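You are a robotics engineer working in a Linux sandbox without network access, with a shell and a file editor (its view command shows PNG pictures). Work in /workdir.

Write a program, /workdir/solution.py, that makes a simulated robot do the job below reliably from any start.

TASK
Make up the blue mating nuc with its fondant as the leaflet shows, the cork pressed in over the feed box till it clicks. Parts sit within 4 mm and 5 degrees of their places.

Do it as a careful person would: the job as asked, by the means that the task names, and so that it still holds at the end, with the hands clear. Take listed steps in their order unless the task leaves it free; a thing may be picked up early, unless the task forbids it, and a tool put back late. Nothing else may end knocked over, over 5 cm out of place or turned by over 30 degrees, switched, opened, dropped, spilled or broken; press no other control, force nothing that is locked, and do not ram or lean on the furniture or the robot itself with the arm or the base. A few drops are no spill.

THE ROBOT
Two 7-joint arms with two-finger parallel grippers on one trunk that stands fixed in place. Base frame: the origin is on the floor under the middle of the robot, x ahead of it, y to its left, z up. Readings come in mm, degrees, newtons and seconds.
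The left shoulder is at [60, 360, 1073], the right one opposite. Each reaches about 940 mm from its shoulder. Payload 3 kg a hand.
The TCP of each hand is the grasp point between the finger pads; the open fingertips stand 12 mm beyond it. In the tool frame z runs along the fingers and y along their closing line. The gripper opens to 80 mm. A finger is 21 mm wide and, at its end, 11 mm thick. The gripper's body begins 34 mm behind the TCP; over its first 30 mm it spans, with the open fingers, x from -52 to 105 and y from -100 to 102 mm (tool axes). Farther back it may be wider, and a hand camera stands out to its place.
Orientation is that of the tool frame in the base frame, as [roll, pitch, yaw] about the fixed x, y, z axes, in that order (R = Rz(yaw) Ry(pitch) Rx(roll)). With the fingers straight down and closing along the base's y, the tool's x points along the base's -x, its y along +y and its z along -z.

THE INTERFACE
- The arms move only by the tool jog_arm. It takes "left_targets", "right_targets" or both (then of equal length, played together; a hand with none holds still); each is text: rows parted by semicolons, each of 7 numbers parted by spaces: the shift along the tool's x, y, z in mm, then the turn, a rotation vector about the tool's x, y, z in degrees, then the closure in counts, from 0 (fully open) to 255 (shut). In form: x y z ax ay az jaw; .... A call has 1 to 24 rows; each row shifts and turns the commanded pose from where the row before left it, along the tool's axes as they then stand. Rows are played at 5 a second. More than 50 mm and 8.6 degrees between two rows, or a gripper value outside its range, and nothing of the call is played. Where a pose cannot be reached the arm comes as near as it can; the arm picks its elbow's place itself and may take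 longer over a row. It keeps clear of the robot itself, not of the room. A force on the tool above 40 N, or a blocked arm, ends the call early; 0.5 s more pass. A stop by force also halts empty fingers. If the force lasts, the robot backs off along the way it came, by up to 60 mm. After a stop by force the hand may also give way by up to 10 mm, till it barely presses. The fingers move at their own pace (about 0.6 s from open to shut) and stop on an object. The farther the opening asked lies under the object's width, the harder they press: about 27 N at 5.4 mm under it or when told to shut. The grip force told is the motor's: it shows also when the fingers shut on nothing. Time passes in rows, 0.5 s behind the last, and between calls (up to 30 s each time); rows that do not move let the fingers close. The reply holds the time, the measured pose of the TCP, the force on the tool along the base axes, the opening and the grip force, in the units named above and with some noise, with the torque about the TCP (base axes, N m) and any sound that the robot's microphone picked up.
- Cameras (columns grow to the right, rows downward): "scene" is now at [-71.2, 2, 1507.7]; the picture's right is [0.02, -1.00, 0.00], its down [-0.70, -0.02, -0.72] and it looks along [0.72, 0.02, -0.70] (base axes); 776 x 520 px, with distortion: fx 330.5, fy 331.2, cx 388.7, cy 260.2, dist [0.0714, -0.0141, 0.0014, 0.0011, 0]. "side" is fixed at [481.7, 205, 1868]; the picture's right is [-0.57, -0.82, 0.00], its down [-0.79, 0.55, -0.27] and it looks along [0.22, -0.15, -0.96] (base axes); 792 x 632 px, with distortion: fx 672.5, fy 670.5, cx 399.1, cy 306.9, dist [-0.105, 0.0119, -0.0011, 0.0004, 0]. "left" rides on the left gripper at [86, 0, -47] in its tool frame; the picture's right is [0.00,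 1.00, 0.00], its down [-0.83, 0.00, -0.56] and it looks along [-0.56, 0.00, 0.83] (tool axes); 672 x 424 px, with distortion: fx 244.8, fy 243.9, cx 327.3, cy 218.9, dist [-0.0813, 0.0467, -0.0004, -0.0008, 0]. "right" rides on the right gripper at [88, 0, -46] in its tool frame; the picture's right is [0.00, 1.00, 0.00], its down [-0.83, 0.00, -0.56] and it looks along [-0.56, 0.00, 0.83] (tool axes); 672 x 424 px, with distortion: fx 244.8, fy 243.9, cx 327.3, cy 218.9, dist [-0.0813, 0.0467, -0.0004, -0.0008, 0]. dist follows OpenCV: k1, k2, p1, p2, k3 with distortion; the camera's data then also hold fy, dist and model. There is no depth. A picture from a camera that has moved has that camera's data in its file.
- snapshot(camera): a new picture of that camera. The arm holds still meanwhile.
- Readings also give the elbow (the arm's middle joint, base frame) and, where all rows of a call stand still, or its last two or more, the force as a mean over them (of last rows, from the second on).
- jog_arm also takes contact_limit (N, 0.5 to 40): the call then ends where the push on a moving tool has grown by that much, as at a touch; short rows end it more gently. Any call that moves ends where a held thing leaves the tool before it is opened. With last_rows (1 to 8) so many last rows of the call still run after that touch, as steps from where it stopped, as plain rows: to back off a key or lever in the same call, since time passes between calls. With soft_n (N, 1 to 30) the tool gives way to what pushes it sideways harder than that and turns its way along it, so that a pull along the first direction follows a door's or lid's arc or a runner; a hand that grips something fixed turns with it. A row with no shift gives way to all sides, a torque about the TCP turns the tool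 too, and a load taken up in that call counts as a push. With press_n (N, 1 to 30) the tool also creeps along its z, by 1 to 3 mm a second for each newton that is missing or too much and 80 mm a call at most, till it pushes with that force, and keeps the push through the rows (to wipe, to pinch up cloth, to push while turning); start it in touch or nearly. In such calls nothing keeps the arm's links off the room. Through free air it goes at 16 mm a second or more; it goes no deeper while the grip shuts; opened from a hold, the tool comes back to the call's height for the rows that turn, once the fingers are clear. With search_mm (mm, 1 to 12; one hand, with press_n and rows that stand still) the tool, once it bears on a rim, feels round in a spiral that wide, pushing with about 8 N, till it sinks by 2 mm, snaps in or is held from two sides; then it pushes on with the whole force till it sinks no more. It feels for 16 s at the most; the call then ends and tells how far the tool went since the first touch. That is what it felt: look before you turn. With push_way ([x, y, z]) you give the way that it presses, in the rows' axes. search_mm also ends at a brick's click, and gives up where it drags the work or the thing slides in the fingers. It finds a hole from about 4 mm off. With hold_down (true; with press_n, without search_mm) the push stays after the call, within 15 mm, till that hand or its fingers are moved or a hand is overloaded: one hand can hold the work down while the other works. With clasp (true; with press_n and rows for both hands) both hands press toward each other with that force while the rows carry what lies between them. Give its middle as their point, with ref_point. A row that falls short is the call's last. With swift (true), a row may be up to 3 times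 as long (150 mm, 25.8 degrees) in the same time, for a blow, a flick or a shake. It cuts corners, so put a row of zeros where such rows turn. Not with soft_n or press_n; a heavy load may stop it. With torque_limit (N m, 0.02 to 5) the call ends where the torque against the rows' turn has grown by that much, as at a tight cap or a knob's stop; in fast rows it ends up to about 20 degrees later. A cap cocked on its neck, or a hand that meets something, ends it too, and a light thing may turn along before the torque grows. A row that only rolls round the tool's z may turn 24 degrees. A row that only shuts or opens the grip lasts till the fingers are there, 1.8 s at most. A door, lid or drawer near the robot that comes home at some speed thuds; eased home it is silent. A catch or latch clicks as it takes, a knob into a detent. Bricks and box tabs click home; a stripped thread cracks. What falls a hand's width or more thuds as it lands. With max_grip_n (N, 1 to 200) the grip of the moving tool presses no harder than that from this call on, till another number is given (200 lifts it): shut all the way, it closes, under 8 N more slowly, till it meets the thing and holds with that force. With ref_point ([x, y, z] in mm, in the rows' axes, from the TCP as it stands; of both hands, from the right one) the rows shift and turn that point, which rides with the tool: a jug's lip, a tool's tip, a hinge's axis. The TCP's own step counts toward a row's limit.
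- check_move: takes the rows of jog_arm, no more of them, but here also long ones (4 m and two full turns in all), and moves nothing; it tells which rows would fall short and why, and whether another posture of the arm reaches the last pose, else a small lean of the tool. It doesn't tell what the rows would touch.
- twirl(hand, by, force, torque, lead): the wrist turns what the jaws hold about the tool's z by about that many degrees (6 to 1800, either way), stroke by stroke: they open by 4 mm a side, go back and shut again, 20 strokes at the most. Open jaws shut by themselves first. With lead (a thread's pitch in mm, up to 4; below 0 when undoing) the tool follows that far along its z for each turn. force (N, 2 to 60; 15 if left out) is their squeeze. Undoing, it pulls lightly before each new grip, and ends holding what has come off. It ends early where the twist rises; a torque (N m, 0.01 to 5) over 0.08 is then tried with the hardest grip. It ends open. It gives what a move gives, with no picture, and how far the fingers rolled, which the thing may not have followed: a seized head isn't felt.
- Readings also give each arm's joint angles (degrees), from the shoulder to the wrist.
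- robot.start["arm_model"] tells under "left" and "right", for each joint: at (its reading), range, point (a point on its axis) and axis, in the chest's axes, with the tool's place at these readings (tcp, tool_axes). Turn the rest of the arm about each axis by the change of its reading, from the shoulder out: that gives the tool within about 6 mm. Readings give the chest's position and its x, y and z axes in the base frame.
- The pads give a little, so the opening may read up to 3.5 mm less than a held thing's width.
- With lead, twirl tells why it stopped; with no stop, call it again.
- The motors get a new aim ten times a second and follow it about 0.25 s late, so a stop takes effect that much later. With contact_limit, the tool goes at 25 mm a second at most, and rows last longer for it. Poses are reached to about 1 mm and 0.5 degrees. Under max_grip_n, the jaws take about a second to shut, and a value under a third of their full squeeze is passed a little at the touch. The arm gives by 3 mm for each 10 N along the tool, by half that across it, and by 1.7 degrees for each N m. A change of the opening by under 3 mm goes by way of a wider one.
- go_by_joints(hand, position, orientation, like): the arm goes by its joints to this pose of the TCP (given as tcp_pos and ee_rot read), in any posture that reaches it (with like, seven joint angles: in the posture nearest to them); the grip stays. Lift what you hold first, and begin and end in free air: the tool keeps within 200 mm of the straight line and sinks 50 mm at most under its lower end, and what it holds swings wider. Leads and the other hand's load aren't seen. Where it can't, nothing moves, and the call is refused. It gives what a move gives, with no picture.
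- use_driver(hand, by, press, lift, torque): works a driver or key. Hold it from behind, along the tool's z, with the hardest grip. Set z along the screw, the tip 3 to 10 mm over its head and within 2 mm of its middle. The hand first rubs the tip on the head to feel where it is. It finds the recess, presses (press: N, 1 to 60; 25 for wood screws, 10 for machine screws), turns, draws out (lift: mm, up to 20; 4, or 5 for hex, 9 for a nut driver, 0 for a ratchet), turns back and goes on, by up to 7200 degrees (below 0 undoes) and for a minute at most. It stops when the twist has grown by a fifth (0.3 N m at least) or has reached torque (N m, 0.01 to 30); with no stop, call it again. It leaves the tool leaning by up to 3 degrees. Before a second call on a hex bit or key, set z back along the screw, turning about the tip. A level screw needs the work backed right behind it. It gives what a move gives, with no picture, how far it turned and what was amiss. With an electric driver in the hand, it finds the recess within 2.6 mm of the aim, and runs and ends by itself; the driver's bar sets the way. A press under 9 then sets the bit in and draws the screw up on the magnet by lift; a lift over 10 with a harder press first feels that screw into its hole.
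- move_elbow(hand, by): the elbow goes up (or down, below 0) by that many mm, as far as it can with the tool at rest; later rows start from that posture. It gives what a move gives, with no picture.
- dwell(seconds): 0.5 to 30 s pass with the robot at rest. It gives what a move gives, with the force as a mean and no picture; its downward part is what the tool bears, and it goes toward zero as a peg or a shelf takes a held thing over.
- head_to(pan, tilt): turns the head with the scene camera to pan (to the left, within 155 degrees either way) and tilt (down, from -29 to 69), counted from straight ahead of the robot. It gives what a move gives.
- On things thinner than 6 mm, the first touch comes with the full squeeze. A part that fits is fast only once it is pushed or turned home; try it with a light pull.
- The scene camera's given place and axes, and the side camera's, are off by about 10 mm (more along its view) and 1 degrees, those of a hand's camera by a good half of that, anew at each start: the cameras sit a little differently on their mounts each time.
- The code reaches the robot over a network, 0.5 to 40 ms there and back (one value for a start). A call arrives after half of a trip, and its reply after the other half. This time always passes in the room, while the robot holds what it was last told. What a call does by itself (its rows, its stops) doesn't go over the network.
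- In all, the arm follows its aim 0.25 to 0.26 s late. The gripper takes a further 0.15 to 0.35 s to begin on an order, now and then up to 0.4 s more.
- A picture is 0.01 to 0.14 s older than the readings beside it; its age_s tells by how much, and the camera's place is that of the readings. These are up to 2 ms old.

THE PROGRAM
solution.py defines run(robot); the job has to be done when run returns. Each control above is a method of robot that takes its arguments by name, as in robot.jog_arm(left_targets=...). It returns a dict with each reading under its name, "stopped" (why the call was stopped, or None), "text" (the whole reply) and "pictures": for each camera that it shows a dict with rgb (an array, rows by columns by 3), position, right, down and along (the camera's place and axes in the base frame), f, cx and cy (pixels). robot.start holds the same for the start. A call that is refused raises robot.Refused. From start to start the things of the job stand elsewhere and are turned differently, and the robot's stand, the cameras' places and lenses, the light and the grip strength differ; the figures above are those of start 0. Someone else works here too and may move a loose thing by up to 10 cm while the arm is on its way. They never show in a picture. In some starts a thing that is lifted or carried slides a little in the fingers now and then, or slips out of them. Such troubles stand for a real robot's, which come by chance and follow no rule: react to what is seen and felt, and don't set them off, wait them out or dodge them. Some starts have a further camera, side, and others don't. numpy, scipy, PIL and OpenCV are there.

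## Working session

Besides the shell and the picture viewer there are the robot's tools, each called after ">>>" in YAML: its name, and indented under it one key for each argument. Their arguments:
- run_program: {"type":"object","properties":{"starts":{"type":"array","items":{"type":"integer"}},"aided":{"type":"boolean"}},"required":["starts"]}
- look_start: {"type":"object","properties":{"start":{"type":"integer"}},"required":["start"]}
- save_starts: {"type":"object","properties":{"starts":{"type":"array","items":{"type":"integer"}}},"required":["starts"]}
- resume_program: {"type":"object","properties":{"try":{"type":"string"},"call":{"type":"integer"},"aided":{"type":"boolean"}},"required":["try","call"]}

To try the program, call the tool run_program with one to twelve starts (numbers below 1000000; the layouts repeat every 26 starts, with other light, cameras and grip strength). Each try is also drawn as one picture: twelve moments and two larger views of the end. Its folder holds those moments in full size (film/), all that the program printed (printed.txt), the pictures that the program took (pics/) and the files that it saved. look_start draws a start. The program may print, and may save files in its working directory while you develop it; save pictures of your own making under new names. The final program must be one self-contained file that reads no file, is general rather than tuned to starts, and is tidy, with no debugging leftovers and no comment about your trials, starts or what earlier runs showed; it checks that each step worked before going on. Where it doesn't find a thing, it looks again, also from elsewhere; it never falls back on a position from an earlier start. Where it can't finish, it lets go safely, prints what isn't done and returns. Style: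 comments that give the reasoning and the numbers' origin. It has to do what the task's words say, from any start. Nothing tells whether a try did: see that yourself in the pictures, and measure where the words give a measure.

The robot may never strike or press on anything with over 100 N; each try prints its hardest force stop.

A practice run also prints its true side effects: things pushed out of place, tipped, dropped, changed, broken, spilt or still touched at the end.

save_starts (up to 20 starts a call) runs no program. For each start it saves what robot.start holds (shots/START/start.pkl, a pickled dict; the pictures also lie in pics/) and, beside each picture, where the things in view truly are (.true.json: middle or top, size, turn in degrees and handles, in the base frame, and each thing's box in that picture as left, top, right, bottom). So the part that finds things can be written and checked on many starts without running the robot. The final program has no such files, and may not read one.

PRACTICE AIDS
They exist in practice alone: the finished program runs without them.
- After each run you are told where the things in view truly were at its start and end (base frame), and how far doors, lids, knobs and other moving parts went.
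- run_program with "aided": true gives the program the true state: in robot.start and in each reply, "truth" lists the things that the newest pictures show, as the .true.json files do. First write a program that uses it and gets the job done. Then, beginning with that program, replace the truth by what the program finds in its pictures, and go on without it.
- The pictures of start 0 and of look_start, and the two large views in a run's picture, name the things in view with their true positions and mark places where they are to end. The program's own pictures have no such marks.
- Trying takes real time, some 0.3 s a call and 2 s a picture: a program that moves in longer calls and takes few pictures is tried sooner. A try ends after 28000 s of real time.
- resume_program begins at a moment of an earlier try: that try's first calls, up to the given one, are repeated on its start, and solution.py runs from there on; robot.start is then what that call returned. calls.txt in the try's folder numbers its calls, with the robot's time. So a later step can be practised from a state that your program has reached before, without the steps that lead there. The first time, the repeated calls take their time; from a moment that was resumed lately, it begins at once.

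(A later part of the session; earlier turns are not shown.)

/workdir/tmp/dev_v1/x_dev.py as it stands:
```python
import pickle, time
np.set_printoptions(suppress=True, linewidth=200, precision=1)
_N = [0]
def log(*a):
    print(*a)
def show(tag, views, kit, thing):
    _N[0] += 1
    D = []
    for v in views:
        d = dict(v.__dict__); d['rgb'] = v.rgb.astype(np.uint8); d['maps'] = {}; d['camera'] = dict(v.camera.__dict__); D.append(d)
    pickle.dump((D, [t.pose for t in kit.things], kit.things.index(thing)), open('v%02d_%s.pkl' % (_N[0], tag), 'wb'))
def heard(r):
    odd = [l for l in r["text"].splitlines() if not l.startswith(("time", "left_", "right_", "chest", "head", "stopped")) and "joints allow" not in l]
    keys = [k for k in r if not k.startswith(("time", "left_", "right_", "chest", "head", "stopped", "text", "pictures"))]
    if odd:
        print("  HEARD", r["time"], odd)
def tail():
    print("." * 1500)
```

```bash
cd /workdir; cat dev/p3_vision.py
```

```text
# ---------------------------------------------------------------------------
# Pictures, and fitting shapes to their edges
# ---------------------------------------------------------------------------
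def sample(image, pixels):
    """Bilinear values of an image at an array of (column, row) places."""
    count = pixels.size // 2
    grid = np.zeros((count // 200 + 1, 200, 2), np.float32)  # remap takes no very long rows
    grid.reshape(-1, 2)[:count] = pixels.reshape(-1, 2)
    values = cv2.remap(image, grid, None, cv2.INTER_LINEAR, borderMode=cv2.BORDER_REPLICATE)
    return values.reshape(-1, *image.shape[2:])[:count].reshape(pixels.shape[:-1] + image.shape[2:])


def directions(image, blur):
    """Edge directions as (cos, sin) of their double angle, faded out under a slope of 0.03 a pixel."""
    smooth = cv2.GaussianBlur(image, (0, 0), 0.7)
    gx, gy = (np.atleast_3d(cv2.Sobel(smooth, cv2.CV_32F, *order, scale=0.125)) for order in ((1, 0), (0, 1)))
    xx, yy, xy = (gx * gx).mean(2), (gy * gy).mean(2), (gx * gy).mean(2)
    return cv2.GaussianBlur(np.dstack([xx - yy, 2 * xy]) / (xx + yy + 0.03 ** 2)[..., None], (0, 0), blur)


class Camera:
    """What is learnt about a hand camera: its mounting error, and the colour that it gives the grey bench."""

    def __init__(self):
        self.error = np.eye(4)
        self.grey = None


class View:
    """One picture of a hand camera; screens are the (pose, boxes) of the hands that block the sight."""

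    def __init__(self, picture, camera, screens):
        self.camera, self.screens = camera, screens
        self.told = shift(*picture["position"])
        axes = np.array([picture["right"], picture["down"], picture["along"]], float).T
        self.told[:3, :3] = Rotation.from_matrix(axes).as_matrix()
        self.focal = np.array([picture["f"], picture.get("fy", picture["f"])], float)
        self.middle = np.array([picture["cx"], picture["cy"]], float)
        self.dist = np.array(picture.get("dist", np.zeros(5)), float)
        self.rgb = np.asarray(picture["rgb"], np.float32)
        self.size = np.array(self.rgb.shape[1::-1])
        self.maps = {}

    @property
    def pose(self):
        return self.told @ self.camera.error

    def project(self, points, pose=None):
        """Pixels of base points. Points behind or far beside the camera land off the picture."""
        back = inverse(self.pose if pose is None else pose)
        local = back[:3, :3] @ np.reshape(points, (-1, 3)).T + back[:3, 3:]
        x, y = np.clip(local[:2] / np.maximum(local[2], 1.0), -3, 3)
        k1, k2, p1, p2, k3 = self.dist
        r2 = x * x + y * y
        capped = np.minimum(r2, 3.0)  # the lens polynomial holds only out to the picture's corners
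        radial = 1 + capped * (k1 + capped * (k2 + capped * k3)) + 2 * p1 * y + 2 * p2 * x
        pixels = np.empty((len(x), 2))
        pixels[:, 0] = (x * radial + p2 * r2) * self.focal[0] + self.middle[0]
        pixels[:, 1] = (y * radial + p1 * r2) * self.focal[1] + self.middle[1]
        return pixels.reshape(*np.shape(points)[:-1], 2)

    def within(self, pixels, margin=4):
        column, row = pixels[..., 0], pixels[..., 1]
        return (column > margin) & (row > margin) & (column < self.size[0] - 1 - margin) & (row < self.size[1] - 1 - margin)

    def sees(self, points, others=()):
        """Which base points are in the picture, clear of the hands and of the other things."""
        seen = self.within(self.project(points))
        eye = self.pose[:3, 3]
        for pose, boxes in self.screens:
            seen[seen] = ~hidden(eye, points[seen], pose, boxes, grow=1.5)
        for pose, boxes in others:
            seen[seen] = ~hidden(eye, points[seen], pose, boxes, grow=-0.2)
        return seen

    def outline(self, shape, pose, others=()):
        """Indices of the shape's edge points that this view would show at that pose."""
        return np.flatnonzero(self.sees(apply(pose, shape.points), [(pose, shape.boxes), *others]))

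    def bench_colour(self):
        """The commonest colour on the bench's plane."""
        grid = np.array(list(itertools.product(range(560, 1000, 20), range(-500, 500, 20), [TABLE])))
        colours = sample(cv2.GaussianBlur(self.rgb, (0, 0), 1.5), self.project(grid[self.sees(grid)]))
        casts = np.log(colours[:, ::2] + 1) - np.log(colours[:, 1:2] + 1)
        alike = np.linalg.norm(casts[:, None] - casts, axis=2) < 0.025
        return np.median(colours[alike[alike.sum(1).argmax()]], 0)

    def tint(self, colour):
        """1 where the picture has that colour, else 0."""
        if colour not in self.maps:
            hsv = cv2.cvtColor(cv2.GaussianBlur(self.rgb, (0, 0), 0.7) / self.camera.grey, cv2.COLOR_RGB2HSV)
            hsv[..., 0] = colour[0][0] + (hsv[..., 0] - colour[0][0]) % 360
            low, high = np.array(colour).T
            self.maps[colour] = ((hsv >= low) & (hsv <= high)).all(2).astype(np.float32)
        return self.maps[colour]

    def values(self, image, points):
        """What an image of this view holds at base points; 0 outside it."""
        pixels = self.project(points)
        return sample(image, pixels) * self.within(pixels, 0)

    def without(self, image, things):
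        """A copy of an image of this view with those things blanked out."""
        image = image.copy()
        for thing in things:
            hull = apply(thing.pose, FRAME.points if thing.shape is FRAME else corners([thing.shape.bounds]))
            cv2.fillConvexPoly(image, cv2.convexHull(self.project(hull).round().astype(np.int32)), 0)
        return image

    def grain(self, blur):
        """The picture's edge directions. Logarithms make them the same in dim and bright light."""
        if blur not in self.maps:
            self.maps[blur] = directions(np.log(self.rgb + 15), blur)
        return self.maps[blur]

    def agreement(self, shape, some, poses, grain):
        """For each pose, how well the grain runs along some edge points of the shape (-1 to 1)."""
        spins = poses[:, :3, :3].transpose(0, 2, 1)
        world = shape.points[some] @ spins + poses[:, None, :3, 3]
        pixels = self.project(world)
        along = self.project(world + shape.ways[some] @ spins) - pixels
        tx, ty = along[..., 0], along[..., 1]
        field = sample(grain, pixels)
        score = ((ty * ty - tx * tx) * field[..., 0] - 2 * tx * ty * field[..., 1]) / (tx * tx + ty * ty + 1e-9)
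        # An edge counts only if one of its faces is turned to the camera.
        eyes = (self.pose[:3, 3] - poses[:, None, :3, 3]) @ poses[:, :3, :3]
        facing = ((eyes - shape.points[some]) * shape.outs[some] > 0).any(2)
        return (score * facing * self.within(pixels)).sum(1) / (facing.sum(1) + 1)

    def edges(self, points, ways, reach):
        """Look across each edge point for a colour step within reach pixels.

        Gives which points have one, and for those the step's pixel and the edge's normal.
        """
        pixels = self.project(points)
        along = self.project(points + ways) - pixels
        along /= np.linalg.norm(along, axis=1, keepdims=True) + 1e-9
        normal = along[:, ::-1] * [1, -1]
        steps = np.arange(-reach - 1, reach + 1.01, 0.5)
        line = pixels[:, None] + normal[:, None] * steps[:, None]
        colour = sum(sample(self.rgb, line + k * along[:, None]) for k in (-1, 0, 1)) / 3
        slope = np.linalg.norm(colour[:, 2:] - colour[:, :-2], axis=2)
        before, here, after = slope[:, :-2], slope[:, 1:-1], slope[:, 2:]
        offsets = steps[2:-2]
        # 4 grey levels a pixel lies above the cameras' grain; near steps count more than far ones.
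        worth = np.sqrt(here) * np.exp(-(offsets / reach) ** 2) * ((here >= before) & (here > after) & (here > 4))
        rows, best = np.arange(len(points)), worth.argmax(1)
        found = worth[rows, best] > 0
        a, b, c = before[rows, best], here[rows, best], after[rows, best]
        offset = offsets[best] + 0.25 * (a - c) / np.minimum(a - 2 * b + c, -1e-6)
        return found, (pixels + normal * offset[:, None])[found], normal[found]


def spread(pose, frame, ranges):
    """All poses on a grid round pose; ranges maps a freedom of frame (0 to 5) to its values."""
    local = inverse(frame) @ pose
    grid = np.zeros((int(np.prod([len(v) for v in ranges.values()])), 6))
    grid[:, list(ranges)] = list(itertools.product(*ranges.values()))
    moves = np.tile(np.eye(4), (len(grid), 1, 1))
    moves[:, :3, :3] = Rotation.from_rotvec(grid[:, 3:], degrees=True).as_matrix()
    moves[:, :3, 3] = grid[:, :3]
    return frame @ moves @ local


def sweep(views, shape, pose, frame, ranges, blur, others=()):
    """The pose of the grid whose edges agree best with the views."""
    poses = spread(pose, frame, ranges)
    total = np.zeros(len(poses))
    for view in views:
        shown = view.outline(shape, pose, others)
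        if len(shown):
            few = shown[::len(shown) // 150 + 1]
            total += len(shown) * view.agreement(shape, few, poses, view.grain(blur))
    return poses[total.argmax()] if total.any() else pose


def matches(view, shape, pose, reach, others=()):
    """Edge points of the shape that are found in the view, their pixels and normals; and how many were sought."""
    shown = view.outline(shape, pose, others)
    if not len(shown):
        return np.zeros((0, 3)), np.zeros((0, 2)), np.zeros((0, 2)), 0
    found, pixels, normals = view.edges(apply(pose, shape.points[shown]), shape.ways[shown] @ pose[:3, :3].T, reach)
    return shape.points[shown][found], pixels, normals, len(shown)


def solve(misses, start, sigma, noise):
    """Gauss-Newton on pixel misses with Cauchy weights and a prior of sigma round zero."""
    x = start.copy()
    free = np.flatnonzero(sigma > 0)
    base = misses(x)
    slopes = np.array([(misses(x + 0.01 * np.eye(len(x))[k]) - base) / 0.01 for k in free]).T
    for _ in range(6):
        miss = base + slopes @ (x - start)[free]
        # Neighbouring points err together, so each counts as a quarter of a measurement.
        weight = 0.25 / (noise ** 2 + miss ** 2)
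        stiff = (slopes.T * weight) @ slopes + np.diag(sigma[free] ** -2.0)
        x[free] -= np.linalg.solve(stiff, slopes.T @ (weight * miss) + x[free] / sigma[free] ** 2)
    return x


def refine(views, shape, pose, frame, sigma, others=(), reaches=(3, 2, 1.5, 1.5), first=None):
    """Fit the pose to the views' edges, moving it in frame with a prior of sigma (6 numbers).

    The fit begins at first, if given, while the prior stays centred on pose.
    """
    local = inverse(frame) @ pose
    x = np.zeros(6) if first is None else six_of(inverse(frame) @ first @ inverse(local))
    for reach in reaches:
        seen = [(view, *matches(view, shape, frame @ nudge(x) @ local, reach, others)) for view in views]

        def misses(six):
            moved = frame @ nudge(six) @ local
            return np.concatenate([((view.project(apply(moved, points)) - pixels) * normals).sum(1)
                                   for view, points, pixels, normals, _ in seen])

        x = solve(misses, x, np.array(sigma, float), reach / 5)
    return frame @ nudge(x) @ local


def support(views, shape, pose, others=()):
    """The share of the shape's visible edge points that have an edge within 0.8 pixels."""
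    hits = sought = 0
    for view in views:
        points, pixels, normals, count = matches(view, shape, pose, 1.5, others)
        hits += np.sum(np.abs(((view.project(apply(pose, points)) - pixels) * normals).sum(1)) < 0.8)
        sought += count
    return hits / max(sought, 12)


def calibrate(views, shape, pose):
    """Find the cameras' mounting errors together with the pose of a shape that stands on the table.

    Each view is first fitted by itself, since the errors (about 6 mm and 0.6 degrees)
    put the edges further off than they can be matched in one go.
    """
    cameras = list(dict.fromkeys(view.camera for view in views))
    own = []
    for view in views:
        alone = sweep([view], shape, pose, pose, {0: span(21, 3), 1: span(21, 3), 2: span(8, 4), 5: span(3, 1.5)}, 2.0)
        own.append(refine([view], shape, alone, alone, [9, 9, 9, 2, 2, 2], reaches=(5, 4, 3, 2, 1.5)))
    x = np.zeros(6 + 6 * len(cameras))
    sigma = np.array([30, 30, 0, 0, 0, 10] + [8, 8, 8, 1, 1, 1] * len(cameras), float)
    for noise in (5, 2, 0.6, 0.3, 0.3):
        seen = [(view, *matches(view, shape, alone, 1.5)) for view, alone in zip(views, own)]

        def misses(every):
            errors = {camera: nudge(six) for camera, six in zip(cameras, every[6:].reshape(-1, 6))}
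            moved = pose @ nudge(every[:6])
            return np.concatenate([
                ((view.project(apply(moved, points), view.told @ errors[view.camera]) - pixels) * normals).sum(1)
                for view, points, pixels, normals, _ in seen])

        x = solve(misses, x, sigma, noise)
        if noise < 1:
            own = [pose @ nudge(x[:6])] * len(views)
            for camera, six in zip(cameras, x[6:].reshape(-1, 6)):
                camera.error = nudge(six)
    return own[0]


def tints(views, thing, pose, others):
    """For each point of the thing's core that is in sight, whether it has the thing's colour."""
    core = apply(pose, thing.shape.core)
    return np.concatenate([view.values(view.tint(thing.colour), core)[view.sees(core, others)] for view in views])


def credit(views, thing, pose, others):
    """How well the views bear out the thing at that pose, by its edges and its colour (0 to 1)."""
    shown = tints(views, thing, pose, others)
    # With under a sixth of it in sight a thing counts as less and less seen.
    colour = shown.sum() / max(len(shown), len(thing.shape.core) / 6)
    return min(1.0, colour / 0.8) * support(views, thing.shape, pose, others)


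def proposals(view, tint, thing, rest, centre, reach, count):
    """The likeliest poses of the thing within reach of centre.

    tint marks its colour in the view; rest is its pose but for place and heading.
    """
    shape = thing.shape
    grid = np.array(list(itertools.product(centre[0] + span(reach[0], 6), centre[1] + span(reach[1], 6), [0.0])))
    core = apply(rest, shape.core[np.linspace(0, len(shape.core) - 1, 24).astype(int)])
    # First by colour alone, with the points spun round so that the heading does not matter.
    spun = np.array([apply(turn(z=137.5 * k), point) for k, point in enumerate(core)])
    share = view.values(tint, grid[:, None] + spun).mean(1)
    grid, share = grid[share > 0.08], share[share > 0.08]
    # The same colour all round speaks for something larger, such as the leaflet.
    top = apply(rest, shape.middle)
    ring = np.array([apply(turn(z=angle), [0.75 * norm(shape.size), 0, top[2]]) for angle in range(0, 360, 30)])
    alone = 1 - 0.9 * view.values(tint, grid[:, None] + ring).mean(1)
    best = np.argsort(-share * alone)[:1200]
    grid, alone = grid[best], alone[best]
    # Then for each heading, in steps that move a corner by 10 mm.
    found = np.zeros((0, 5))
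    for yaw in np.arange(0, 360 / len(thing.twins), min(10.0, np.degrees(20 / norm(shape.size[:2])))):
        share = view.values(tint, grid[:, None] + apply(turn(z=yaw), core)).mean(1)
        found = np.vstack([found, np.c_[share * alone, grid, np.full(len(grid), yaw)][share > 0.45]])
    if not len(found):
        return []
    found = found[np.argsort(-found[:, 0])[:5000]]
    poses = np.tile(np.eye(4), (len(found), 1, 1))
    poses[:, :3, :3] = Rotation.from_euler("z", found[:, 4], degrees=True).as_matrix()
    poses[:, :3, 3] = found[:, 1:4]
    poses = poses @ rest
    # Last by the edges that show from half of all sides, blurred by half a step of the grid.
    eyes = [top + [250 * x, 250 * y, 400] for x in (-1, 1) for y in (-1, 1)]
    hid = sum(hidden(eye, apply(rest, shape.points), rest, shape.boxes, grow=-0.2).astype(int) for eye in eyes)
    shown = np.flatnonzero(hid <= 2)
    blur = float(np.clip(round(3 * view.focal[0] / (view.pose[2, 3] - top[2])), 2, 6))
    grain = view.grain(blur) / 2 + directions(tint, blur)  # the outline of its colour tells the most
    score = found[:, 0] * view.agreement(shape, shown[::len(shown) // 90 + 1], poses, grain)
    chosen = []
    while len(chosen) < count and score.max() > 0:
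        best = score.argmax()
        chosen.append(poses[best])
        score[(np.linalg.norm(found[:, 1:3] - found[best, 1:3], axis=1) < 16)
              & (np.abs(wrap((found[:, 4] - found[best, 4]) * len(thing.twins))) < 30 * len(thing.twins))] = 0
    return chosen


def fit_resting(views, thing, pose, others, reach=4.0):
    """Fit a thing that rests within about reach mm of pose."""
    shape = thing.shape
    frame = shift(*pose[:3, 3]) @ turn(z=heading(pose))
    swing = 0.0 if shape is CORK else min(6.0, np.degrees(2 * reach / norm(shape.size[:2])))
    lean = 2.0 if shape.size[0] < 4 else 0.0  # a plate leans that far in its slot
    ranges = {0: span(reach, reach / 3), 1: span(reach, reach / 3), 4: np.unique([-lean, 0, lean]),
              5: np.unique(np.linspace(-swing, swing, 5))}
    first = sweep(views, shape, pose, frame, ranges, 1.2, others)
    return refine(views, shape, first, frame, [3, 3, 0, 0, lean / 2, swing], others)


def fit_in_berth(views, thing, berth, others):
    """Fit a plate that stands in a slot, or a frame that hangs in a notch: it can only slide along it and lean."""
    lean = 2.0 if thing.shape.size[0] < 4 else 0.0
    first = sweep(views, thing.shape, berth, berth, {1: span(12, 1.5), 4: np.unique([-lean, 0, lean])}, 1.2, others)
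    return refine(views, thing.shape, berth, berth, [0.7, 6, 0, 0, lean, 0.3], others, first=first)
```

```bash
cd /workdir; cat dev/p4_robot.py dev/p5_find.py dev/p6_plan.py
```

```text
# ---------------------------------------------------------------------------
# The arms
# ---------------------------------------------------------------------------
# The hand camera in the tool frame, from the robot's data sheet.
CAMERA = shift(87, 0, -47) @ turn(y=-34.25) @ turn(z=90)


class Trouble(Exception):
    """A step did not go as planned."""


def tool(point, yaw, lean=0.0):
    """Tool pose with the fingers down, then tipped toward the camera's side. At yaw 0 the camera is nearest the robot."""
    return shift(*point) @ turn(z=yaw) @ DOWN @ turn(y=lean)


def camera_at(eye, yaw, lean):
    """Tool pose that puts the camera at eye. It looks straight down at a lean of 34 degrees."""
    pose = tool([0, 0, 0], yaw, lean)
    return shift(*(eye - apply(pose, CAMERA[:3, 3]))) @ pose


def hand_boxes(width):
    """Fingers, body and camera of a hand in its tool frame (data sheet; the fingers thicken upward)."""
    half = width / 2
    finger = [box(10.5, (half, half + thick), heights)
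              for thick, heights in ((12, (4, TIP)), (16, (-6, 4)), (21, (-20, -6)), (27, (-34, -20)))]
    body = [box(25, 102, (-46, -34)), box(33, 102, (-100, -46)), box((-53, 0), 17, (-90, -45)),
            box((72, 105), 18, (-70, -34)), box((0, 95), 15, (-110, -60)), box(55, 55, (-210, -100))]
    return np.array(finger + [np.sort(b * [1, -1, 1], 0) for b in finger] + body)


HAND = corners(hand_boxes(80))


class Rig:
    """The robot with its latest readings."""

    def __init__(self, robot):
        self.robot, self.last = robot, robot.start
        self.left, self.right = Arm(self, "left", 1), Arm(self, "right", -1)
        self.left.other, self.right.other = self.right, self.left
        self.arms = self.left, self.right
        self.clicks = 0

    def jog(self, **arguments):
        """Play rows; False if they were stopped."""
        self.last = self.robot.jog_arm(**arguments)
        self.clicks += "click" in str(self.last.get("heard"))
        heard(self.last)  # dev
        return not self.last["stopped"]


class Arm:
    def __init__(self, rig, side, sign):
        self.rig, self.side, self.sign = rig, side, sign
        self.shoulder = np.array([60.0, 360.0 * sign, 1073.0])
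        self.camera = Camera()
        self.aim = self.pose  # rows count from the commanded pose, so it is tracked here
        self.opening = 80.0  # as commanded; 0 squeezes

    def reading(self, name):
        return self.rig.last[f"{self.side}_{name}"]

    @property
    def pose(self):
        pose = shift(*self.reading("tcp_pos"))
        pose[:3, :3] = Rotation.from_euler("xyz", self.reading("ee_rot"), degrees=True).as_matrix()
        return pose

    @property
    def width(self):
        return self.reading("gripper_width")

    @property
    def holding(self):
        """Shut on nothing the fingers read 0, on the thinnest part 1.4."""
        return self.opening == 0 and self.width > 0.7

    def wrist(self, poses):
        """The yaw at which the wrist is in the middle of its 328 degrees, and how far the poses are turned from it."""
        away = poses[..., :3, 3] - self.shoulder
        centre = np.degrees(np.arctan2(away[..., 1], away[..., 0])) - 45 * self.sign
        yaw = np.degrees(np.arctan2(-poses[..., 1, 0] - poses[..., 0, 1], poses[..., 1, 1] - poses[..., 0, 0]))
        return centre, wrap(yaw - centre)

    def strain(self, poses):
        """0 for a pose within easy reach, a few points near the arm's limits, infinite beyond them.

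        The last joint's axis is met 207 behind the TCP, the wrist lies 88 beside that
        point, and the straight arm spans 719 from shoulder to wrist (arm_model).
        """
        ahead = poses[..., :3, 2]
        flange = poses[..., :3, 3] - 207 * ahead - self.shoulder
        along = (flange * ahead).sum(-1)
        stretch = np.hypot(along, np.sqrt((flange ** 2).sum(-1) - along ** 2) - 88)
        roll = np.abs(self.wrist(poses)[1])
        beyond = (stretch > 712) | (roll > 155) | (ahead[..., 2] > -0.45)
        return np.where(beyond, np.inf, np.maximum(0, stretch - 680) / 6 + np.maximum(0, roll - 120) / 12)

    def coordinates(self, pose):
        """Position, tilt from straight down, and yaw counted the way round that the wrist can turn."""
        yaw = sum(self.wrist(pose))
        # The tilt turns along with the yaw, which keeps a held thing upright all the way.
        return np.r_[pose[:3, 3], six_of(turn(z=-yaw) @ pose @ DOWN)[3:5], yaw]

    def path(self, goals, step):
        """Poses from the present aim through the goals, within the limits of a row (50 mm, 8.6 degrees)."""
        poses = [self.aim]
        for goal in goals:
            a, b = self.coordinates(poses[-1]), self.coordinates(goal)
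            count = int(np.ceil(max(norm((b - a)[:3]) / step, norm((b - a)[3:]) / 8) - 1e-6))
            poses += [shift(*v[:3]) @ turn(z=v[5]) @ turn(*v[3:5]) @ DOWN for v in np.linspace(a, b, count + 1)[1:]]
        return poses

    def go(self, *goals, step=45.0, rest=1, **options):
        """Move through the goals and stand still for rest rows. False if the move was stopped."""
        poses = self.path(goals, step)
        poses += poses[-1:] * rest
        jaw = round(255 * (1 - self.opening / 80))
        rows = [" ".join(f"{v:.3f}" for v in six_of(inverse(a) @ b)) + f" {jaw}" for a, b in zip(poses, poses[1:])]
        through = all(self.rig.jog(**{f"{self.side}_targets": ";".join(rows[first:first + 24])}, **options)
                      for first in range(0, len(rows), 24))
        if not through:  # dev
            log("  STOP", self.side, self.rig.last["stopped"].split(";")[0][11:70], self.pose[:3, 3], "goal", poses[-1][:3, 3], self.reading("ft_force"))  # dev
        # A stop, like a push by force, leaves the commanded pose about where the tool is.
        self.aim = poses[-1] if through and "press_n" not in options else self.pose
        return through

    def shift_to(self, goal, point=(0, 0, 0), **options):
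        """Move by what the readings say is left till a point of the tool is where goal puts it.

        The arm wanders up to 3 mm from its aim, but slowly, so over a short way this is exact to its 1 mm steps.
        """
        aim = shift(*(apply(self.aim, point) + apply(goal, point) - apply(self.pose, point)))
        aim[:3, :3] = goal[:3, :3]
        return self.go(aim @ shift(*-np.array(point, float)), **options)

    def settle(self, goal, point=(0, 0, 0), slack=(0.7, 0.7, 0.7), axes=np.eye(3)):
        """Correct till that point is within slack along the axes, or as near as a few tries get."""
        for _ in range(6):
            miss = (apply(goal, point) - apply(self.pose, point)) @ axes
            if np.all(np.abs(miss) <= slack):
                break
            self.shift_to(goal, point, rest=2)
        if _ > 2:  # dev
            log("  settle", _, miss, six_of(self.pose @ inverse(goal))[3:])  # dev
        if norm(miss) > 4:
            raise Trouble("the arm does not get there")

    def set_opening(self, opening):
        self.opening = opening
        self.go(rest=2)

    def snapshot(self):
        picture = self.rig.robot.snapshot(camera=self.side)["pictures"][self.side]
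        # Of its own hand the camera sees only the fingers and the front of the body.
        screens = [(self.pose, hand_boxes(self.width)[:9]), (self.other.pose, hand_boxes(self.other.width))]
        view = View(picture, self.camera, screens)
        # The TCP's reading places the camera more truly than the picture's own data do.
        view.told[:3, 3] = self.pose[:3, 3] + view.told[:3, :3] @ CAMERA[:3, :3].T @ CAMERA[:3, 3]
        return view
# ---------------------------------------------------------------------------
# Finding the things
# ---------------------------------------------------------------------------
BENCH = (760.0, 0.0), (260.0, 720.0)  # middle and half size of the part of the bench that the arms reach
SEEN = 0.5  # the credit from which a thing counts as seen; true fits get 0.65 to 1


def best_fit(kit, thing, views, poses, coarse=None):
    """The best of these rough poses once fitted, and its credit. coarse is a view to fit them to first."""
    riders = [rider for rider in kit.known if rider.rides_on(thing)]
    strangers = kit.around(thing, thing.holder, *riders, *(held for held in kit.things if held.holder is thing))

    def clashes(pose, slack):
        return any(gap(pose, thing.shape.boxes, *other) < -slack for other in strangers)

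    best = None, 0.0
    for pose in poses:
        # Two things cannot be in one place, give or take the error of a rough and of a fitted pose.
        if not clashes(pose, 8):
            others = kit.around(thing, *riders)
            others += [(pose @ inverse(thing.pose) @ rider.pose, rider.shape.boxes) for rider in riders]
            if coarse:
                pose = fit_resting([coarse], thing, pose, others)
            pose = fit_resting(views, thing, pose, others)
            worth = credit(views, thing, pose, others)
            if worth > best[1] and not clashes(pose, 3):
                best = pose, worth
    return best


def hints(kit, thing):
    """Where a thing may be, going by its holder or by what it holds."""
    if thing.holder and thing.holder.pose is not None:
        return [thing.holder.pose @ berth for berth in thing.berths]
    for held in kit.known:
        if held.holder is thing and not held.placed:
            return [upright(held.pose) @ inverse(berth) for berth in held.berths]
    return []


def find(kit, thing, views, last):
    """Look for a thing in the views: where it was last, where others suggest, then all over the bench."""
    best = None, 0.0
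    for poses in ([] if last is None else [upright(last)], hints(kit, thing)):
        best = max(best, best_fit(kit, thing, views, poses), key=lambda fit: fit[1])
        if best[1] > SEEN + 0.1:
            return best
    alike = [other for other in kit.known if other.colour == thing.colour and other is not thing]
    rest = shift(z=TABLE + (thing.berths[0][2, 3] if thing.berths else 0))
    for view in views:
        poses = proposals(view, view.without(view.tint(thing.colour), alike), thing, rest, *BENCH, 7)
        best = max(best, best_fit(kit, thing, views, poses, view), key=lambda fit: fit[1])
        if best[1] > 0.85:
            break
    return best


def berth_of(thing):
    """The berth in which the thing stands, or None."""
    if thing.holder and thing.holder.pose is not None and thing.pose is not None:
        for berth in thing.holder.pose @ np.array(thing.berths):
            if np.all(np.abs(apply(inverse(berth), thing.pose[:3, 3])) < [10, 25, 5]):
                return berth
    return None


def in_place(kit, thing, views, trust=0.0):
    """Fit a thing afresh where it is believed to be; False if the views do not show it there.

    A shift of less than trust mm is put down to the views, and the thing keeps its pose.
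    """
    others = kit.around(thing)
    if thing.base is kit.block:
        # A plate shows little from above, but the block tells where its slot is.
        if not in_place(kit, kit.block, views):
            return False
        pose = fit_in_berth(views, thing, berth_of(thing), kit.around(thing))
    else:
        pose = fit_resting(views, thing, thing.pose, others)
    worth = credit(views, thing, pose, others)
    log("  see", thing.name, six_of(inverse(thing.pose) @ pose)[[0, 1, 5]], round(worth, 2))  # dev
    if worth < SEEN - 0.1:
        return False
    if norm((pose - thing.pose)[:3, 3]) >= trust:
        kit.relocate(thing, pose)
    return True


def gone(kit, thing, view):
    """Whether the view shows a good part of the thing's place, and something else there."""
    shown = tints([view], thing, thing.pose, kit.around(thing))
    return len(shown) > len(thing.shape.core) / 2 and shown.mean() < 0.4


def pose_near_seat(kit, thing, seat, views):
    """Where a part has come to rest that was let go over its seat, and the credit of that pose."""
    others, fits = kit.around(thing), []
    for rise in (0, 6, 11, 17, 25):
        level = raised(seat, rise)
        first = sweep(views, thing.shape, level, level, {0: span(9, 1.5), 1: span(9, 1.5)}, 1.2, others)
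        # On its seat it cannot tilt; caught on a rim it may.
        sigma = [2, 2, 2.5, 3, 3, 2] if rise else [2, 2, 0.3, 0.3, 0.3, 2]
        pose = refine(views, thing.shape, first, first @ shift(z=thing.shape.size[2]), sigma, others)
        fits.append((pose, credit(views, thing, pose, others)))
    log("  fits", np.array([100 * fit[1] for fit in fits]).astype(int))  # dev
    # The other fits have more freedom, so they must do clearly better.
    return max(fits, key=lambda fit: fit[1] + 0.15 * (fit is fits[0]))


def pose_in_hand(kit, thing, tool_pose, hold, views):
    """How a part hangs in the fingers. Between flat pads it can only slide along them and swivel."""
    shape, others = thing.shape, kit.around(thing)
    guess, pads = tool_pose @ hold, tool_pose @ shift(z=TIP - 8)
    wide = sweep(views, shape, guess, pads, {0: span(9, 3), 2: span(12, 3) + 6, 4: span(12, 2)}, 2.5, others)
    slid = sweep(views, shape, guess, guess, {2: span(9, 1.5) - 6}, 1.2, others)
    fits = []
    for first in (slid, wide):
        first = sweep(views, shape, first, pads, {0: span(2, 1), 2: span(2, 1), 3: span(2, 1), 4: span(2, 1)}, 1.2, others)
        pose = refine(views, shape, guess, pads, [6, 0.7, 6, 2, 6, 1], others, first=first)
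        # Sliding down is the likelier, so the freer fit must do clearly better.
        fits.append((credit(views, thing, pose, others) + 0.05 * (not fits), pose))
        log(" held", six_of(inverse(pads) @ pose @ inverse(guess) @ pads), round(fits[-1][0], 2))  # dev
    return max(fits, key=lambda fit: fit[0])[1]
# ---------------------------------------------------------------------------
# Choosing a hand and a grip
# ---------------------------------------------------------------------------
BENCH_TOP = (np.eye(4), np.array([box((500, 1200), 1000, (0, TABLE))]))
RELEASE = 7.0  # how far the fingers open to let go


def room(pose, boxes, obstacles):
    """Clearance between a set of boxes and the obstacles."""
    return min([gap(pose, boxes, *obstacle) for obstacle in obstacles if norm(obstacle[0][:2, 3] - pose[:2, 3]) < 380],
               default=np.inf)


def headroom(pose, boxes, obstacles, margin=1.5):
    """How far the boxes have to be raised to keep that margin from the obstacles."""
    rise = 0.0
    while (short := margin - room(raised(pose, rise), boxes, obstacles)) > 0.05:
        rise += max(short, 0.7)
    return max(rise, TABLE + margin - apply(pose, corners(boxes))[:, 2].min())


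class Plan:
    """Which arm takes a thing by which grip, how far its fingers open for it, and which way round it is put down.

    hold is the thing's pose in the tool frame.
    """

    def __init__(self, arm, grip, twin, opening, price):
        self.arm, self.grip, self.twin, self.opening, self.price = arm, grip, twin, opening, price
        self.hold = inverse(grip.hold)


class Planner:
    """Plans moves of one thing from one pose. shunned are the grips that have already failed."""

    def __init__(self, arms, kit, thing, start, shunned=()):
        self.arms, self.thing, self.start, self.others = arms, thing, start, kit.around(thing)
        self.grips = [grip for grip in thing.grips if grip not in shunned]
        self.holds = np.array([grip.hold for grip in self.grips])
        takes = start @ np.array([grip.take for grip in self.grips])
        self.cruise = kit.cruise
        self.prices = np.array([grip.price for grip in self.grips]) + [self.strain(arm, takes, start) for arm in arms]
        self.rooms = {}

    def strain(self, arm, tools, pose):
        """The strain both down there and with the thing lifted to cruising height."""
        lift = self.cruise - apply(pose, corners([self.thing.shape.bounds]))[:, 2].min()
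        return np.maximum(arm.strain(tools), arm.strain(raised(tools, lift)))

    def access(self, grip):
        """The clearance of the open hand as it takes the thing, and the opening that gives the most."""
        if grip not in self.rooms:
            take, options = self.start @ grip.take, [(0, 0)]
            for margin in (8, 6, 4):
                opening = min(80, grip.width + 2 * margin)
                hand = hand_boxes(opening)
                if min(gap(take, hand, *BENCH_TOP), gap(take, hand, self.start, self.thing.shape.boxes)) > 0.9:
                    options.append((min(room(take, hand, self.others), margin + 1), opening))
                    if options[-1][0] > margin - 1 or options[-1][0] < -4:
                        break
            self.rooms[grip] = max(options)
        return self.rooms[grip]

    def to(self, seat):
        """The cheapest plan that takes the thing to that seat, or None.

        The price adds up strain on the arm, tight clearance, and the fall left when the fingers cannot follow it down.
        """
        puts = seat @ self.thing.twins[:, None] @ self.holds
        prices = self.prices[:, None] + [self.strain(arm, puts, seat) for arm in self.arms]
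        best = None
        for a, t, g in zip(*np.unravel_index(np.argsort(prices, axis=None), prices.shape)):
            if prices[a, t, g] >= (best.price if best else np.inf):
                break
            grip = self.grips[g]
            clear, opening = self.access(grip)
            price = prices[a, t, g] + (9 - clear) / 2
            if clear > 2.5 and not (best and price >= best.price):
                price += headroom(puts[t, g], hand_boxes(grip.width + RELEASE), self.others) / 4
                if not best or price < best.price:
                    best = Plan(self.arms[a], grip, self.thing.twins[t], opening, price)
        return best


def free_places(kit, thing, views, rest):
    """Poses on bare bench with 25 mm of room round them, the nearest to the thing first."""
    others, outline = kit.around(thing), [thing.shape.bounds]
    spots = [np.array(spot) for spot in itertools.product(range(600, 860, 50), range(-600, 601, 50))]
    for spot in sorted(spots, key=lambda spot: norm(spot - thing.pose[:2, 3])):
        for yaw in range(0, 360, 45):
            pose = shift(*spot, TABLE) @ turn(z=yaw) @ rest
            low, high = (extreme(apply(pose, corners(outline)), 0) for extreme in (np.min, np.max))
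            floor = np.array(list(itertools.product(*(cells(low[k] - 25, high[k] + 25, 12) for k in (0, 1)), [TABLE])))
            # What the kit's own things hide from the cameras is known to be bare; the rest must look it.
            bare = np.concatenate([view.values(view.tint(GREY), floor)[view.sees(floor, kit.around())] for view in views])
            if room(pose, np.array(outline), others) > 25 and len(bare) > len(floor) / 4 and bare.mean() > 0.93:
                yield pose
```

```bash
cd /workdir; cat dev/p7_job.py dev/x_dev.py
```

```text
# ---------------------------------------------------------------------------
# The job
# ---------------------------------------------------------------------------
class Step:
    """A part, its seat in the frame of its host, and the heights over the seat at which it enters an opening."""

    def __init__(self, thing, host, local, mouths):
        self.thing, self.host, self.local, self.mouths = thing, host, local, mouths

    @property
    def seat(self):
        return self.host.pose @ self.local


class Job:
    def __init__(self, robot):
        self.rig, self.kit = Rig(robot), Kit()
        self.survey = []  # the latest pictures of the whole bench
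        self.fresh = False  # whether nothing has been moved since they were taken
        self.shunned = set()  # grips that have failed

    # -- Moving about --------------------------------------------------------
    def travel(self, arm, goal, load=np.zeros((0, 3)), make_way=True):
        """Go to goal over the top of everything; load are the corners of a held thing in the tool frame."""
        outline = np.vstack([HAND, load])
        # The forearms lead back to their own shoulders, so the arms are clear while the hands keep their order along y.
        mine = arm.sign * goal[1, 3] - np.linalg.norm((outline @ goal[:3, :3].T)[:, :2], axis=1).max()
        if make_way and mine < (arm.sign * apply(arm.other.pose, HAND)[:, 1]).max() + 50:
            self.stand_aside(arm.other)
        ends = [raised(pose, max(0.0, self.kit.cruise - apply(pose, outline)[:, 2].min())) for pose in (arm.aim, goal)]
        way = [ends[0], ends[1], goal]
        if abs(arm.coordinates(ends[0])[5] - arm.coordinates(ends[1])[5]) > 30:
            # Far out there is no reach to spare for turning the hand, so it turns nearer in.
            for end in ends[::-1]:
                away = (end[:3, 3] - arm.shoulder) * [1, 1, 0]
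                way.insert(1, shift(*-away * max(0.0, 1 - 720 / norm(away))) @ end)
        if not arm.go(*way, rest=2):
            raise Trouble("the part slipped out" if len(load) and not arm.holding else "the arm was stopped")
        off = six_of(inverse(goal) @ arm.pose)
        if norm(off[:3]) > 10 or norm(off[3:]) > 4:
            log("  short", off, arm.reading("joint angles"))  # dev
            raise Trouble("the arm does not get there")

    def stand_aside(self, arm):
        self.travel(arm, tool([500, 520 * arm.sign, 1120], -90 * arm.sign), make_way=False)

    def look_from(self, arm, eye, yaw, lean):
        self.travel(arm, camera_at(np.array(eye, float), yaw, lean))
        return arm.snapshot()

    def watch(self, arm, step):
        """Put the arm's camera beside the seat, low enough to see under the hand that works there."""
        seat = step.seat
        yaw = heading(self.kit.nuc.pose) + (0 if arm.sign > 0 else 180)
        back = -turn(z=yaw)[:3, 0]
        # The watching fingers reach 105 mm ahead of their camera; that leaves 85 between the hands.
        eye = seat[:3, 3] + back * (190 + max(100, ((apply(arm.other.pose, HAND) - seat[:3, 3]) @ back).max()))
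        eye[2] = max(seat[2, 3] + step.mouths[0] + step.thing.shape.size[2] + 45, self.kit.cruise + 60)
        self.travel(arm, camera_at(eye, yaw, -30), make_way=False)

    # -- Taking stock --------------------------------------------------------
    def overview(self):
        """From 460 mm up, a picture in front of each shoulder shows all of the bench within reach."""
        return [self.look_from(arm, [700, 280 * arm.sign, TABLE + 460], 180, 34) for arm in self.rig.arms]

    def other_views(self):
        """Nearer pictures, from places that see past whatever hid a thing from the overview."""
        for (x, y, lean), arm in itertools.product(((600, 120, 25), (780, 400, 34), (600, 480, 25), (780, 100, 34)), self.rig.arms):
            yield self.look_from(arm, [x, y * arm.sign, TABLE + 360], 180, lean)

    def calibrate(self):
        """Find the nuc, and measure on it how the cameras sit: each sees it from three sides."""
        nuc = self.kit.nuc
        self.survey = self.overview()
        for view in self.survey:
            view.camera.grey = view.bench_colour()
        for views in itertools.chain([[view] for view in self.survey], ([view] for view in self.other_views())):
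            # Before this the edges are a few pixels off, so a lower credit has to do.
            pose, worth = find(self.kit, nuc, views, None)
            log("nuc", pose is not None and six_of(pose), round(worth, 2))  # dev
            if worth > 0.4:
                x, y, z = pose[0, 3], pose[1, 3], TABLE + 300
                close = []
                for arm in self.rig.arms:
                    self.stand_aside(arm.other)
                    close += [self.look_from(arm, [x + 40, y, z], 180, 25),
                              self.look_from(arm, [x, y + 80 * arm.sign, z], -90 * arm.sign, 0),
                              self.look_from(arm, [x - 80, y, z], 0, 0)]
                pose = calibrate(close, NUC, pose)
                log("cal", six_of(pose), [six_of(a.camera.error) for a in self.rig.arms], min(support([v], NUC, pose) for v in close))  # dev
                if min(support([view], NUC, pose) for view in close) > 0.6:
                    nuc.pose = pose
                    return
        raise Trouble("the nuc is not to be seen")

    def take_stock(self):
        """Find in the survey everything that is not yet built in."""
        kit = self.kit
        last = {thing: thing.pose for thing in kit.things if not thing.placed}
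        for thing in kit.things[1:]:
            if not thing.placed:
                thing.pose = thing.base = None
        for thing, pose in last.items():
            self.seek(thing, self.survey, pose)
        self.fresh = True
        show("stock", self.survey, kit, kit.nuc)  # dev

    def seek(self, thing, views, last=None):
        pose, worth = find(self.kit, thing, views, last)
        log("  found", thing.name, pose is not None and six_of(pose)[[0, 1, 5]], round(worth, 2))  # dev
        if worth > SEEN:
            self.kit.relocate(thing, pose)
        for held in self.kit.known:
            if not held.placed and berth_of(held) is not None:
                held.base = held.holder
        return worth > SEEN

    def search(self, thing):
        """Look from elsewhere for a thing that the survey did not show."""
        if not any(self.seek(thing, [view]) for view in self.other_views()):
            raise Trouble(f"the {thing.name} is not to be seen")

    # -- Taking a part -------------------------------------------------------
    def planner(self, thing, start=None):
        if start is None:
            start = upright(thing.pose) if thing.base is self.kit.block else thing.pose
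        return Planner(self.rig.arms, self.kit, thing, start, self.shunned)

    def take(self, thing, plan):
        """Pick the thing up, checking on the way down that it and its neighbours are where they were."""
        kit, arm = self.kit, plan.arm

        def grasp():
            return (upright(thing.pose) if thing.base is kit.block else thing.pose) @ plan.grip.take

        log(" plan", arm.side, arm.coordinates(grasp()), "open", plan.opening, "price", round(plan.price, 1))  # dev
        arm.opening = plan.opening
        for rise in (kit.cruise - thing.pose[2, 3], 45):
            if rise > 45:
                self.travel(arm, raised(grasp(), rise))
            elif not arm.go(raised(grasp(), rise), step=25, rest=2):
                raise Trouble("the arm was stopped")
            view = arm.snapshot()
            show("take", [view], kit, thing)  # dev
            if not in_place(kit, thing, [view]):
                raise Trouble(f"the {thing.name} is not where it was")
            for other in kit.known:
                if not self.fresh and other.base is None and norm((other.pose - thing.pose)[:2, 3]) < 300 and gone(kit, other, view):
                    raise Trouble(f"the {other.name} is not where it was")
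        self.fresh = False
        self.shunned.add(plan.grip)
        if not arm.shift_to(grasp(), step=5, contact_limit=5):
            raise Trouble("the fingers met something")
        arm.settle(grasp())
        arm.set_opening(0)
        log(" grip", arm.width, arm.reading("grasp_force"), arm.reading("ft_force"))  # dev
        # The pads give by up to 3.5 mm; a grip that has yet to swing in line reads wider.
        if not arm.holding or not -4 < arm.width - plan.grip.width < 5:
            raise Trouble("the fingers missed it")
        thing.pose = thing.base = None
        if not (arm.go(raised(arm.aim, 30), step=10) and arm.holding):
            raise Trouble("it did not come up")
        self.shunned.discard(plan.grip)

    def draw_nearer(self, thing):
        """Slide a flat thing that is out of reach toward the robot, with the fingertips pressed on it."""
        arm = min(self.rig.arms, key=lambda arm: norm(arm.shoulder - thing.pose[:3, 3]))
        way = (arm.shoulder - thing.pose[:3, 3]) * [1, 1, 0]
        way /= norm(way)
        others, length = self.kit.around(thing), 0
        while length < 110 and room(shift(*way * (length + 10)) @ thing.pose, thing.shape.boxes, others) > 12:
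            length += 10
        if not length:
            raise Trouble(f"the {thing.name} is out of reach")
        # The tips go on the line through its middle, so that it does not swivel, and 30 mm in from its edge.
        local = thing.pose[:3, :3].T @ way
        spot = apply(thing.pose, local * np.min((thing.shape.size[:2] / 2 - 30) / np.abs(local[:2] + 1e-9)))
        spot[2] += 36 if thing.shape is ROOF else 5
        yaw = np.degrees(np.arctan2(way[1], way[0]))
        touch = min((tool(spot, yaw, lean) @ shift(z=-TIP) for lean in range(0, 50, 5)), key=arm.strain)
        log(" draw", arm.side, arm.coordinates(touch), length, arm.strain(touch))  # dev
        arm.opening = 30
        self.travel(arm, raised(touch, 35))
        if arm.go(raised(touch, -6), step=3, contact_limit=3):
            raise Trouble(f"the {thing.name} is not where it was")
        arm.go(shift(*way * length) @ arm.aim, step=6, press_n=10, push_way=list(-arm.aim[2, :3]))
        log(" drawn", arm.pose[:3, 3] - touch[:3, 3], arm.reading("ft_force"))  # dev
        arm.go(raised(arm.aim, 40))

    def relay(self, step, planner):
        """Set the part down on the bench in a pose from which a hand can take it to its seat."""
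        thing = step.thing
        for place in itertools.islice(free_places(self.kit, thing, self.survey, np.eye(4)), 60):
            if (plan := planner.to(place)) and (onward := self.planner(thing, place).to(step.seat)) and onward.price < 12:
                log(" relay", six_of(place))  # dev
                self.take(thing, plan)
                self.set_down(thing, plan, place @ plan.twin)
                return True
        return False

    # -- Putting it down -----------------------------------------------------
    def carry(self, thing, plan, pose):
        self.travel(plan.arm, pose @ inverse(plan.hold), apply(plan.hold, corners([thing.shape.bounds])))

    def let_go(self, plan):
        plan.arm.set_opening(plan.grip.width + RELEASE)
        plan.arm.go(raised(plan.arm.aim, 60), step=20, rest=2)

    def set_down(self, thing, plan, pose):
        """Put a held thing on the bench."""
        self.carry(thing, plan, raised(pose, 25))
        down = pose @ inverse(plan.hold)
        last = headroom(down, hand_boxes(plan.grip.width + RELEASE), self.kit.around(thing))
        plan.arm.shift_to(raised(down, last or -1), step=3, contact_limit=3)
        self.let_go(plan)
        thing.pose = pose

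    def measure(self, plan, step):
        """See with both cameras where the host stands and how the part hangs in the fingers."""
        kit, arm, thing = self.kit, plan.arm, step.thing
        views = [arm.snapshot(), arm.other.snapshot()]
        thing.pose = pose_in_hand(kit, thing, arm.pose, plan.hold, views)
        plan.hold = inverse(arm.pose) @ thing.pose
        # Cover and roof hide the rim, which is what places the nuc best.
        found = in_place(kit, step.host, views, 4 if thing.shape in (COVER, ROOF) else 0)
        show("hold", views, kit, thing)  # dev
        thing.pose = None
        return found

    def lower(self, plan, step, offset):
        """Ease the part into its seat, as far as the fingers have room. False if it caught on a rim."""
        arm, foot = plan.arm, plan.hold[:3, 3]
        seated = step.seat @ shift(*offset) @ plan.twin @ inverse(plan.hold)
        last = headroom(seated, hand_boxes(plan.grip.width + RELEASE), self.kit.around(step.thing))
        for mouth in step.mouths:
            # It stops 3 mm over each opening that it enters or is let fall into, to line up.
            over = max(mouth + 3, last)
            if not arm.shift_to(raised(seated, over), foot, step=5, contact_limit=10):
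                return False
            arm.settle(raised(seated, over), foot, (0.45, 0.7, 1.2), step.seat[:3, :3])
            if over > last and not arm.go(raised(arm.aim, max(-7, last - over)), step=1.5, contact_limit=4):
                return mouth == 0
        left = arm.pose[2, 3] - seated[2, 3] - last
        if left > 6 and not arm.go(raised(arm.aim, 5 - left), step=5, contact_limit=12):
            return False
        left = arm.pose[2, 3] - seated[2, 3] - (last or -2)
        if left > 1:
            arm.go(raised(arm.aim, -left), step=1.5, contact_limit=3)
        log("  down", round(last, 1), apply(inverse(step.seat), (arm.pose @ plan.hold)[:3, 3]), arm.reading("ft_force"), arm.width)  # dev
        return arm.pose[2, 3] - seated[2, 3] < last + 3

    def insert(self, plan, step):
        arm, thing = plan.arm, step.thing

        def over():
            return raised(step.seat @ plan.twin, step.mouths[0] + 20)

        self.carry(thing, plan, over())
        self.watch(arm.other, step)
        # Should it catch although freshly measured, it is tried a little to each side.
        for offset in ((0, 0), (0, 0), (0.8, 0), (-0.8, 0), (0, 1.2), (0, -1.2), (1.6, 0), (-1.6, 0)):
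            if not self.measure(plan, step):
                raise Trouble(f"the {step.host.name} is not where it was")
            if self.lower(plan, step, offset):
                self.let_go(plan)
                if thing is self.kit.cork:  # dev
                    cork_test(self, plan, step)  # dev
                return
            if not arm.holding:
                raise Trouble("the part slipped out")
            arm.shift_to(over() @ inverse(plan.hold), step=15, rest=2)
        raise Trouble("it does not go in")

    def seated(self, step, arm):
        """Whether the cameras show the part on its seat. If they show it near by, its pose is noted."""
        kit, thing = self.kit, step.thing
        views = [arm.snapshot(), arm.other.snapshot()]
        pose, worth = pose_near_seat(kit, thing, step.seat, views)
        off = six_of(inverse(step.seat @ shift(*thing.shape.middle)) @ pose @ shift(*thing.shape.middle))
        log(" placed", off, round(worth, 2))  # dev
        thing.pose = pose if worth > 0.3 else None
        show("done", views, kit, thing)  # dev
        if worth > 0.3 and norm(off[:3]) < 3.8 and norm(off[3:]) < 4.5:
            thing.base = step.host
        return thing.base is step.host

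    # -- The steps -----------------------------------------------------------
    def attempt(self, step):
        thing = step.thing
        if thing.pose is None:
            self.search(thing)
        planner = self.planner(thing)
        plan = planner.to(step.seat)
        if not plan or plan.price > 20:
            if thing.shape in (ROOF, COVER) and planner.prices.min() > 8:
                self.draw_nearer(thing)
                self.resurvey()
                return False
            if self.relay(step, planner):
                self.resurvey()
                return False
        if not plan:
            raise Trouble(f"no hand gets at the {thing.name}")
        self.take(thing, plan)
        self.insert(plan, step)
        return self.seated(step, plan.arm)

    def resurvey(self):
        self.survey = self.overview()
        self.take_stock()

    def accomplish(self, step):
        for _ in range(4):
            try:
                if self.attempt(step):
                    return
            except Trouble as trouble:
                log("TROUBLE", step.thing.name, trouble)  # dev
                for arm in self.rig.arms:
                    if arm.opening == 0:
                        if arm.holding and step.thing.pose is None:
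                            raise
                        arm.set_opening(min(80, arm.width + 10))
                self.resurvey()
        raise Trouble("it would not go on its seat")

    def run(self):
        kit, nuc = self.kit, self.kit.nuc
        self.calibrate()
        self.take_stock()
        probe(self)  # dev
        vacated = inverse(kit.block.pose) @ berth_of(kit.gate)
        steps = [Step(kit.gate, nuc, shift(GATE_X, 0, 8), [112]),
                 Step(kit.excluder, kit.block, vacated, [20]),
                 Step(kit.vent, nuc, shift(VENT_X, 0, 50), [70]),
                 Step(kit.excluder, nuc, shift(EXCLUDER_X, 0, FLOOR), [RIM - FLOOR]),
                 Step(kit.feed_box, nuc, shift(FEED_X, 0, FLOOR), [RIM - FLOOR]),
                 *(Step(block, nuc, shift(FEED_X, y, 16), [RIM - 16]) for block, y in zip(kit.fondant, (23.5, -23.5))),
                 *(Step(frame, nuc, shift(x, 0, 25), [95, 11]) for frame, x in zip(kit.frames, FRAME_XS[::-1])),
                 Step(kit.cover, nuc, shift(z=RIM), [0]),
                 Step(kit.cork, kit.cover, shift(HOLE_X, 0, 0), [5]),
                 Step(kit.roof, nuc, shift(z=111), [30])]
        for step in steps[FIRST:]:
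            log("STEP", step.thing.name, "t", self.rig.last["time"])  # dev
            self.accomplish(step)
        for arm in self.rig.arms:
            self.stand_aside(arm)


def run(robot):
    guarded(Job(robot).run)  # dev
import pickle, time
np.set_printoptions(suppress=True, linewidth=200, precision=1)
_N = [0]
FIRST = 11
def log(*a):
    with open('log.txt', 'a') as f: print(*a, file=f)
def show(tag, views, kit, thing):
    _N[0] += 1
    D = []
    for v in views:
        d = dict(v.__dict__); d['rgb'] = v.rgb.astype(np.uint8); d['maps'] = {}; d['camera'] = dict(v.camera.__dict__); D.append(d)
    ix = lambda t: None if t is None else kit.things.index(t)
    pickle.dump((D, [t.pose for t in kit.things], ix(thing), [ix(t.base) for t in kit.things]), open('v%03d_%s.pkl' % (_N[0], tag), 'wb'))
    log("   [v%d]" % _N[0])
def heard(r):
    odd = [l[:170] for l in r["text"].splitlines() if not l.startswith(("time", "left_", "right_", "chest", "head", "stopped")) and "joints allow" not in l]
    if odd:
        log("  HEARD", r["time"], odd, r.get("heard"))
def guarded(f):
    import traceback
    try:
        f()
    except Exception as e:
        log(traceback.format_exc()[-700:]); print("CRASH", repr(e))
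def cork_test(job, plan, step):
    arm = plan.arm
    top = apply(step.seat, [0, 0, 20])
    touch = tool(top, arm.coordinates(arm.aim)[5]) @ shift(z=-TIP)
    arm.set_opening(0)
    arm.go(raised(touch, 10)); arm.settle(raised(touch, 10))
    arm.go(raised(arm.aim, -14), step=1.5, contact_limit=3)
    for _ in range(16):
        log("  press", round(arm.pose[2, 3] - touch[2, 3], 1), arm.reading("ft_force"))
        if abs(arm.reading("ft_force")[2]) > 33 or not arm.go(raised(arm.aim, -1.5), rest=2):
            break
    arm.go(raised(arm.aim, 60), rest=2)
    arm.set_opening(40)
def probe(job):
    N = job.kit.nuc.pose
    if not 90 < N[1, 3] < 100: return
    arm = job.rig.right
    c = N @ shift(-123, 71, 120) if 0 else N @ shift(123, -71, 120)
    log("corner", c[:3, 3])
    arm.opening = 20
    # the nuc fills x > corner, y > corner; the hand stands in front of it
    for yaw, pts in ((180, ((38, 90), (44, 90), (44, 60), (52, 60), (52, 30), (66, 30), (88, -10), (20, 90))), (0, ((38, 90), (38, 60), (44, 30), (57, -10), (63, -10), (45, -10)))):
        for x, y in pts:
            p = tool(c[:3, 3] - apply(turn(z=heading(N) + 90), [x, y, 0]), yaw + heading(N) + 90)
            if (x, y) == (38, 90): job.travel(arm, raised(p, 10))
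            arm.go(raised(p, -22), rest=2); arm.settle(raised(p, -22))
            ok = arm.go(raised(arm.aim, -55), step=5, contact_limit=3)
            log("PROBE", yaw, (x, y), "free" if ok else "hit", apply(inverse(arm.pose), c[:3, 3]))
            arm.go(raised(p, -15))
    job.resurvey()
```

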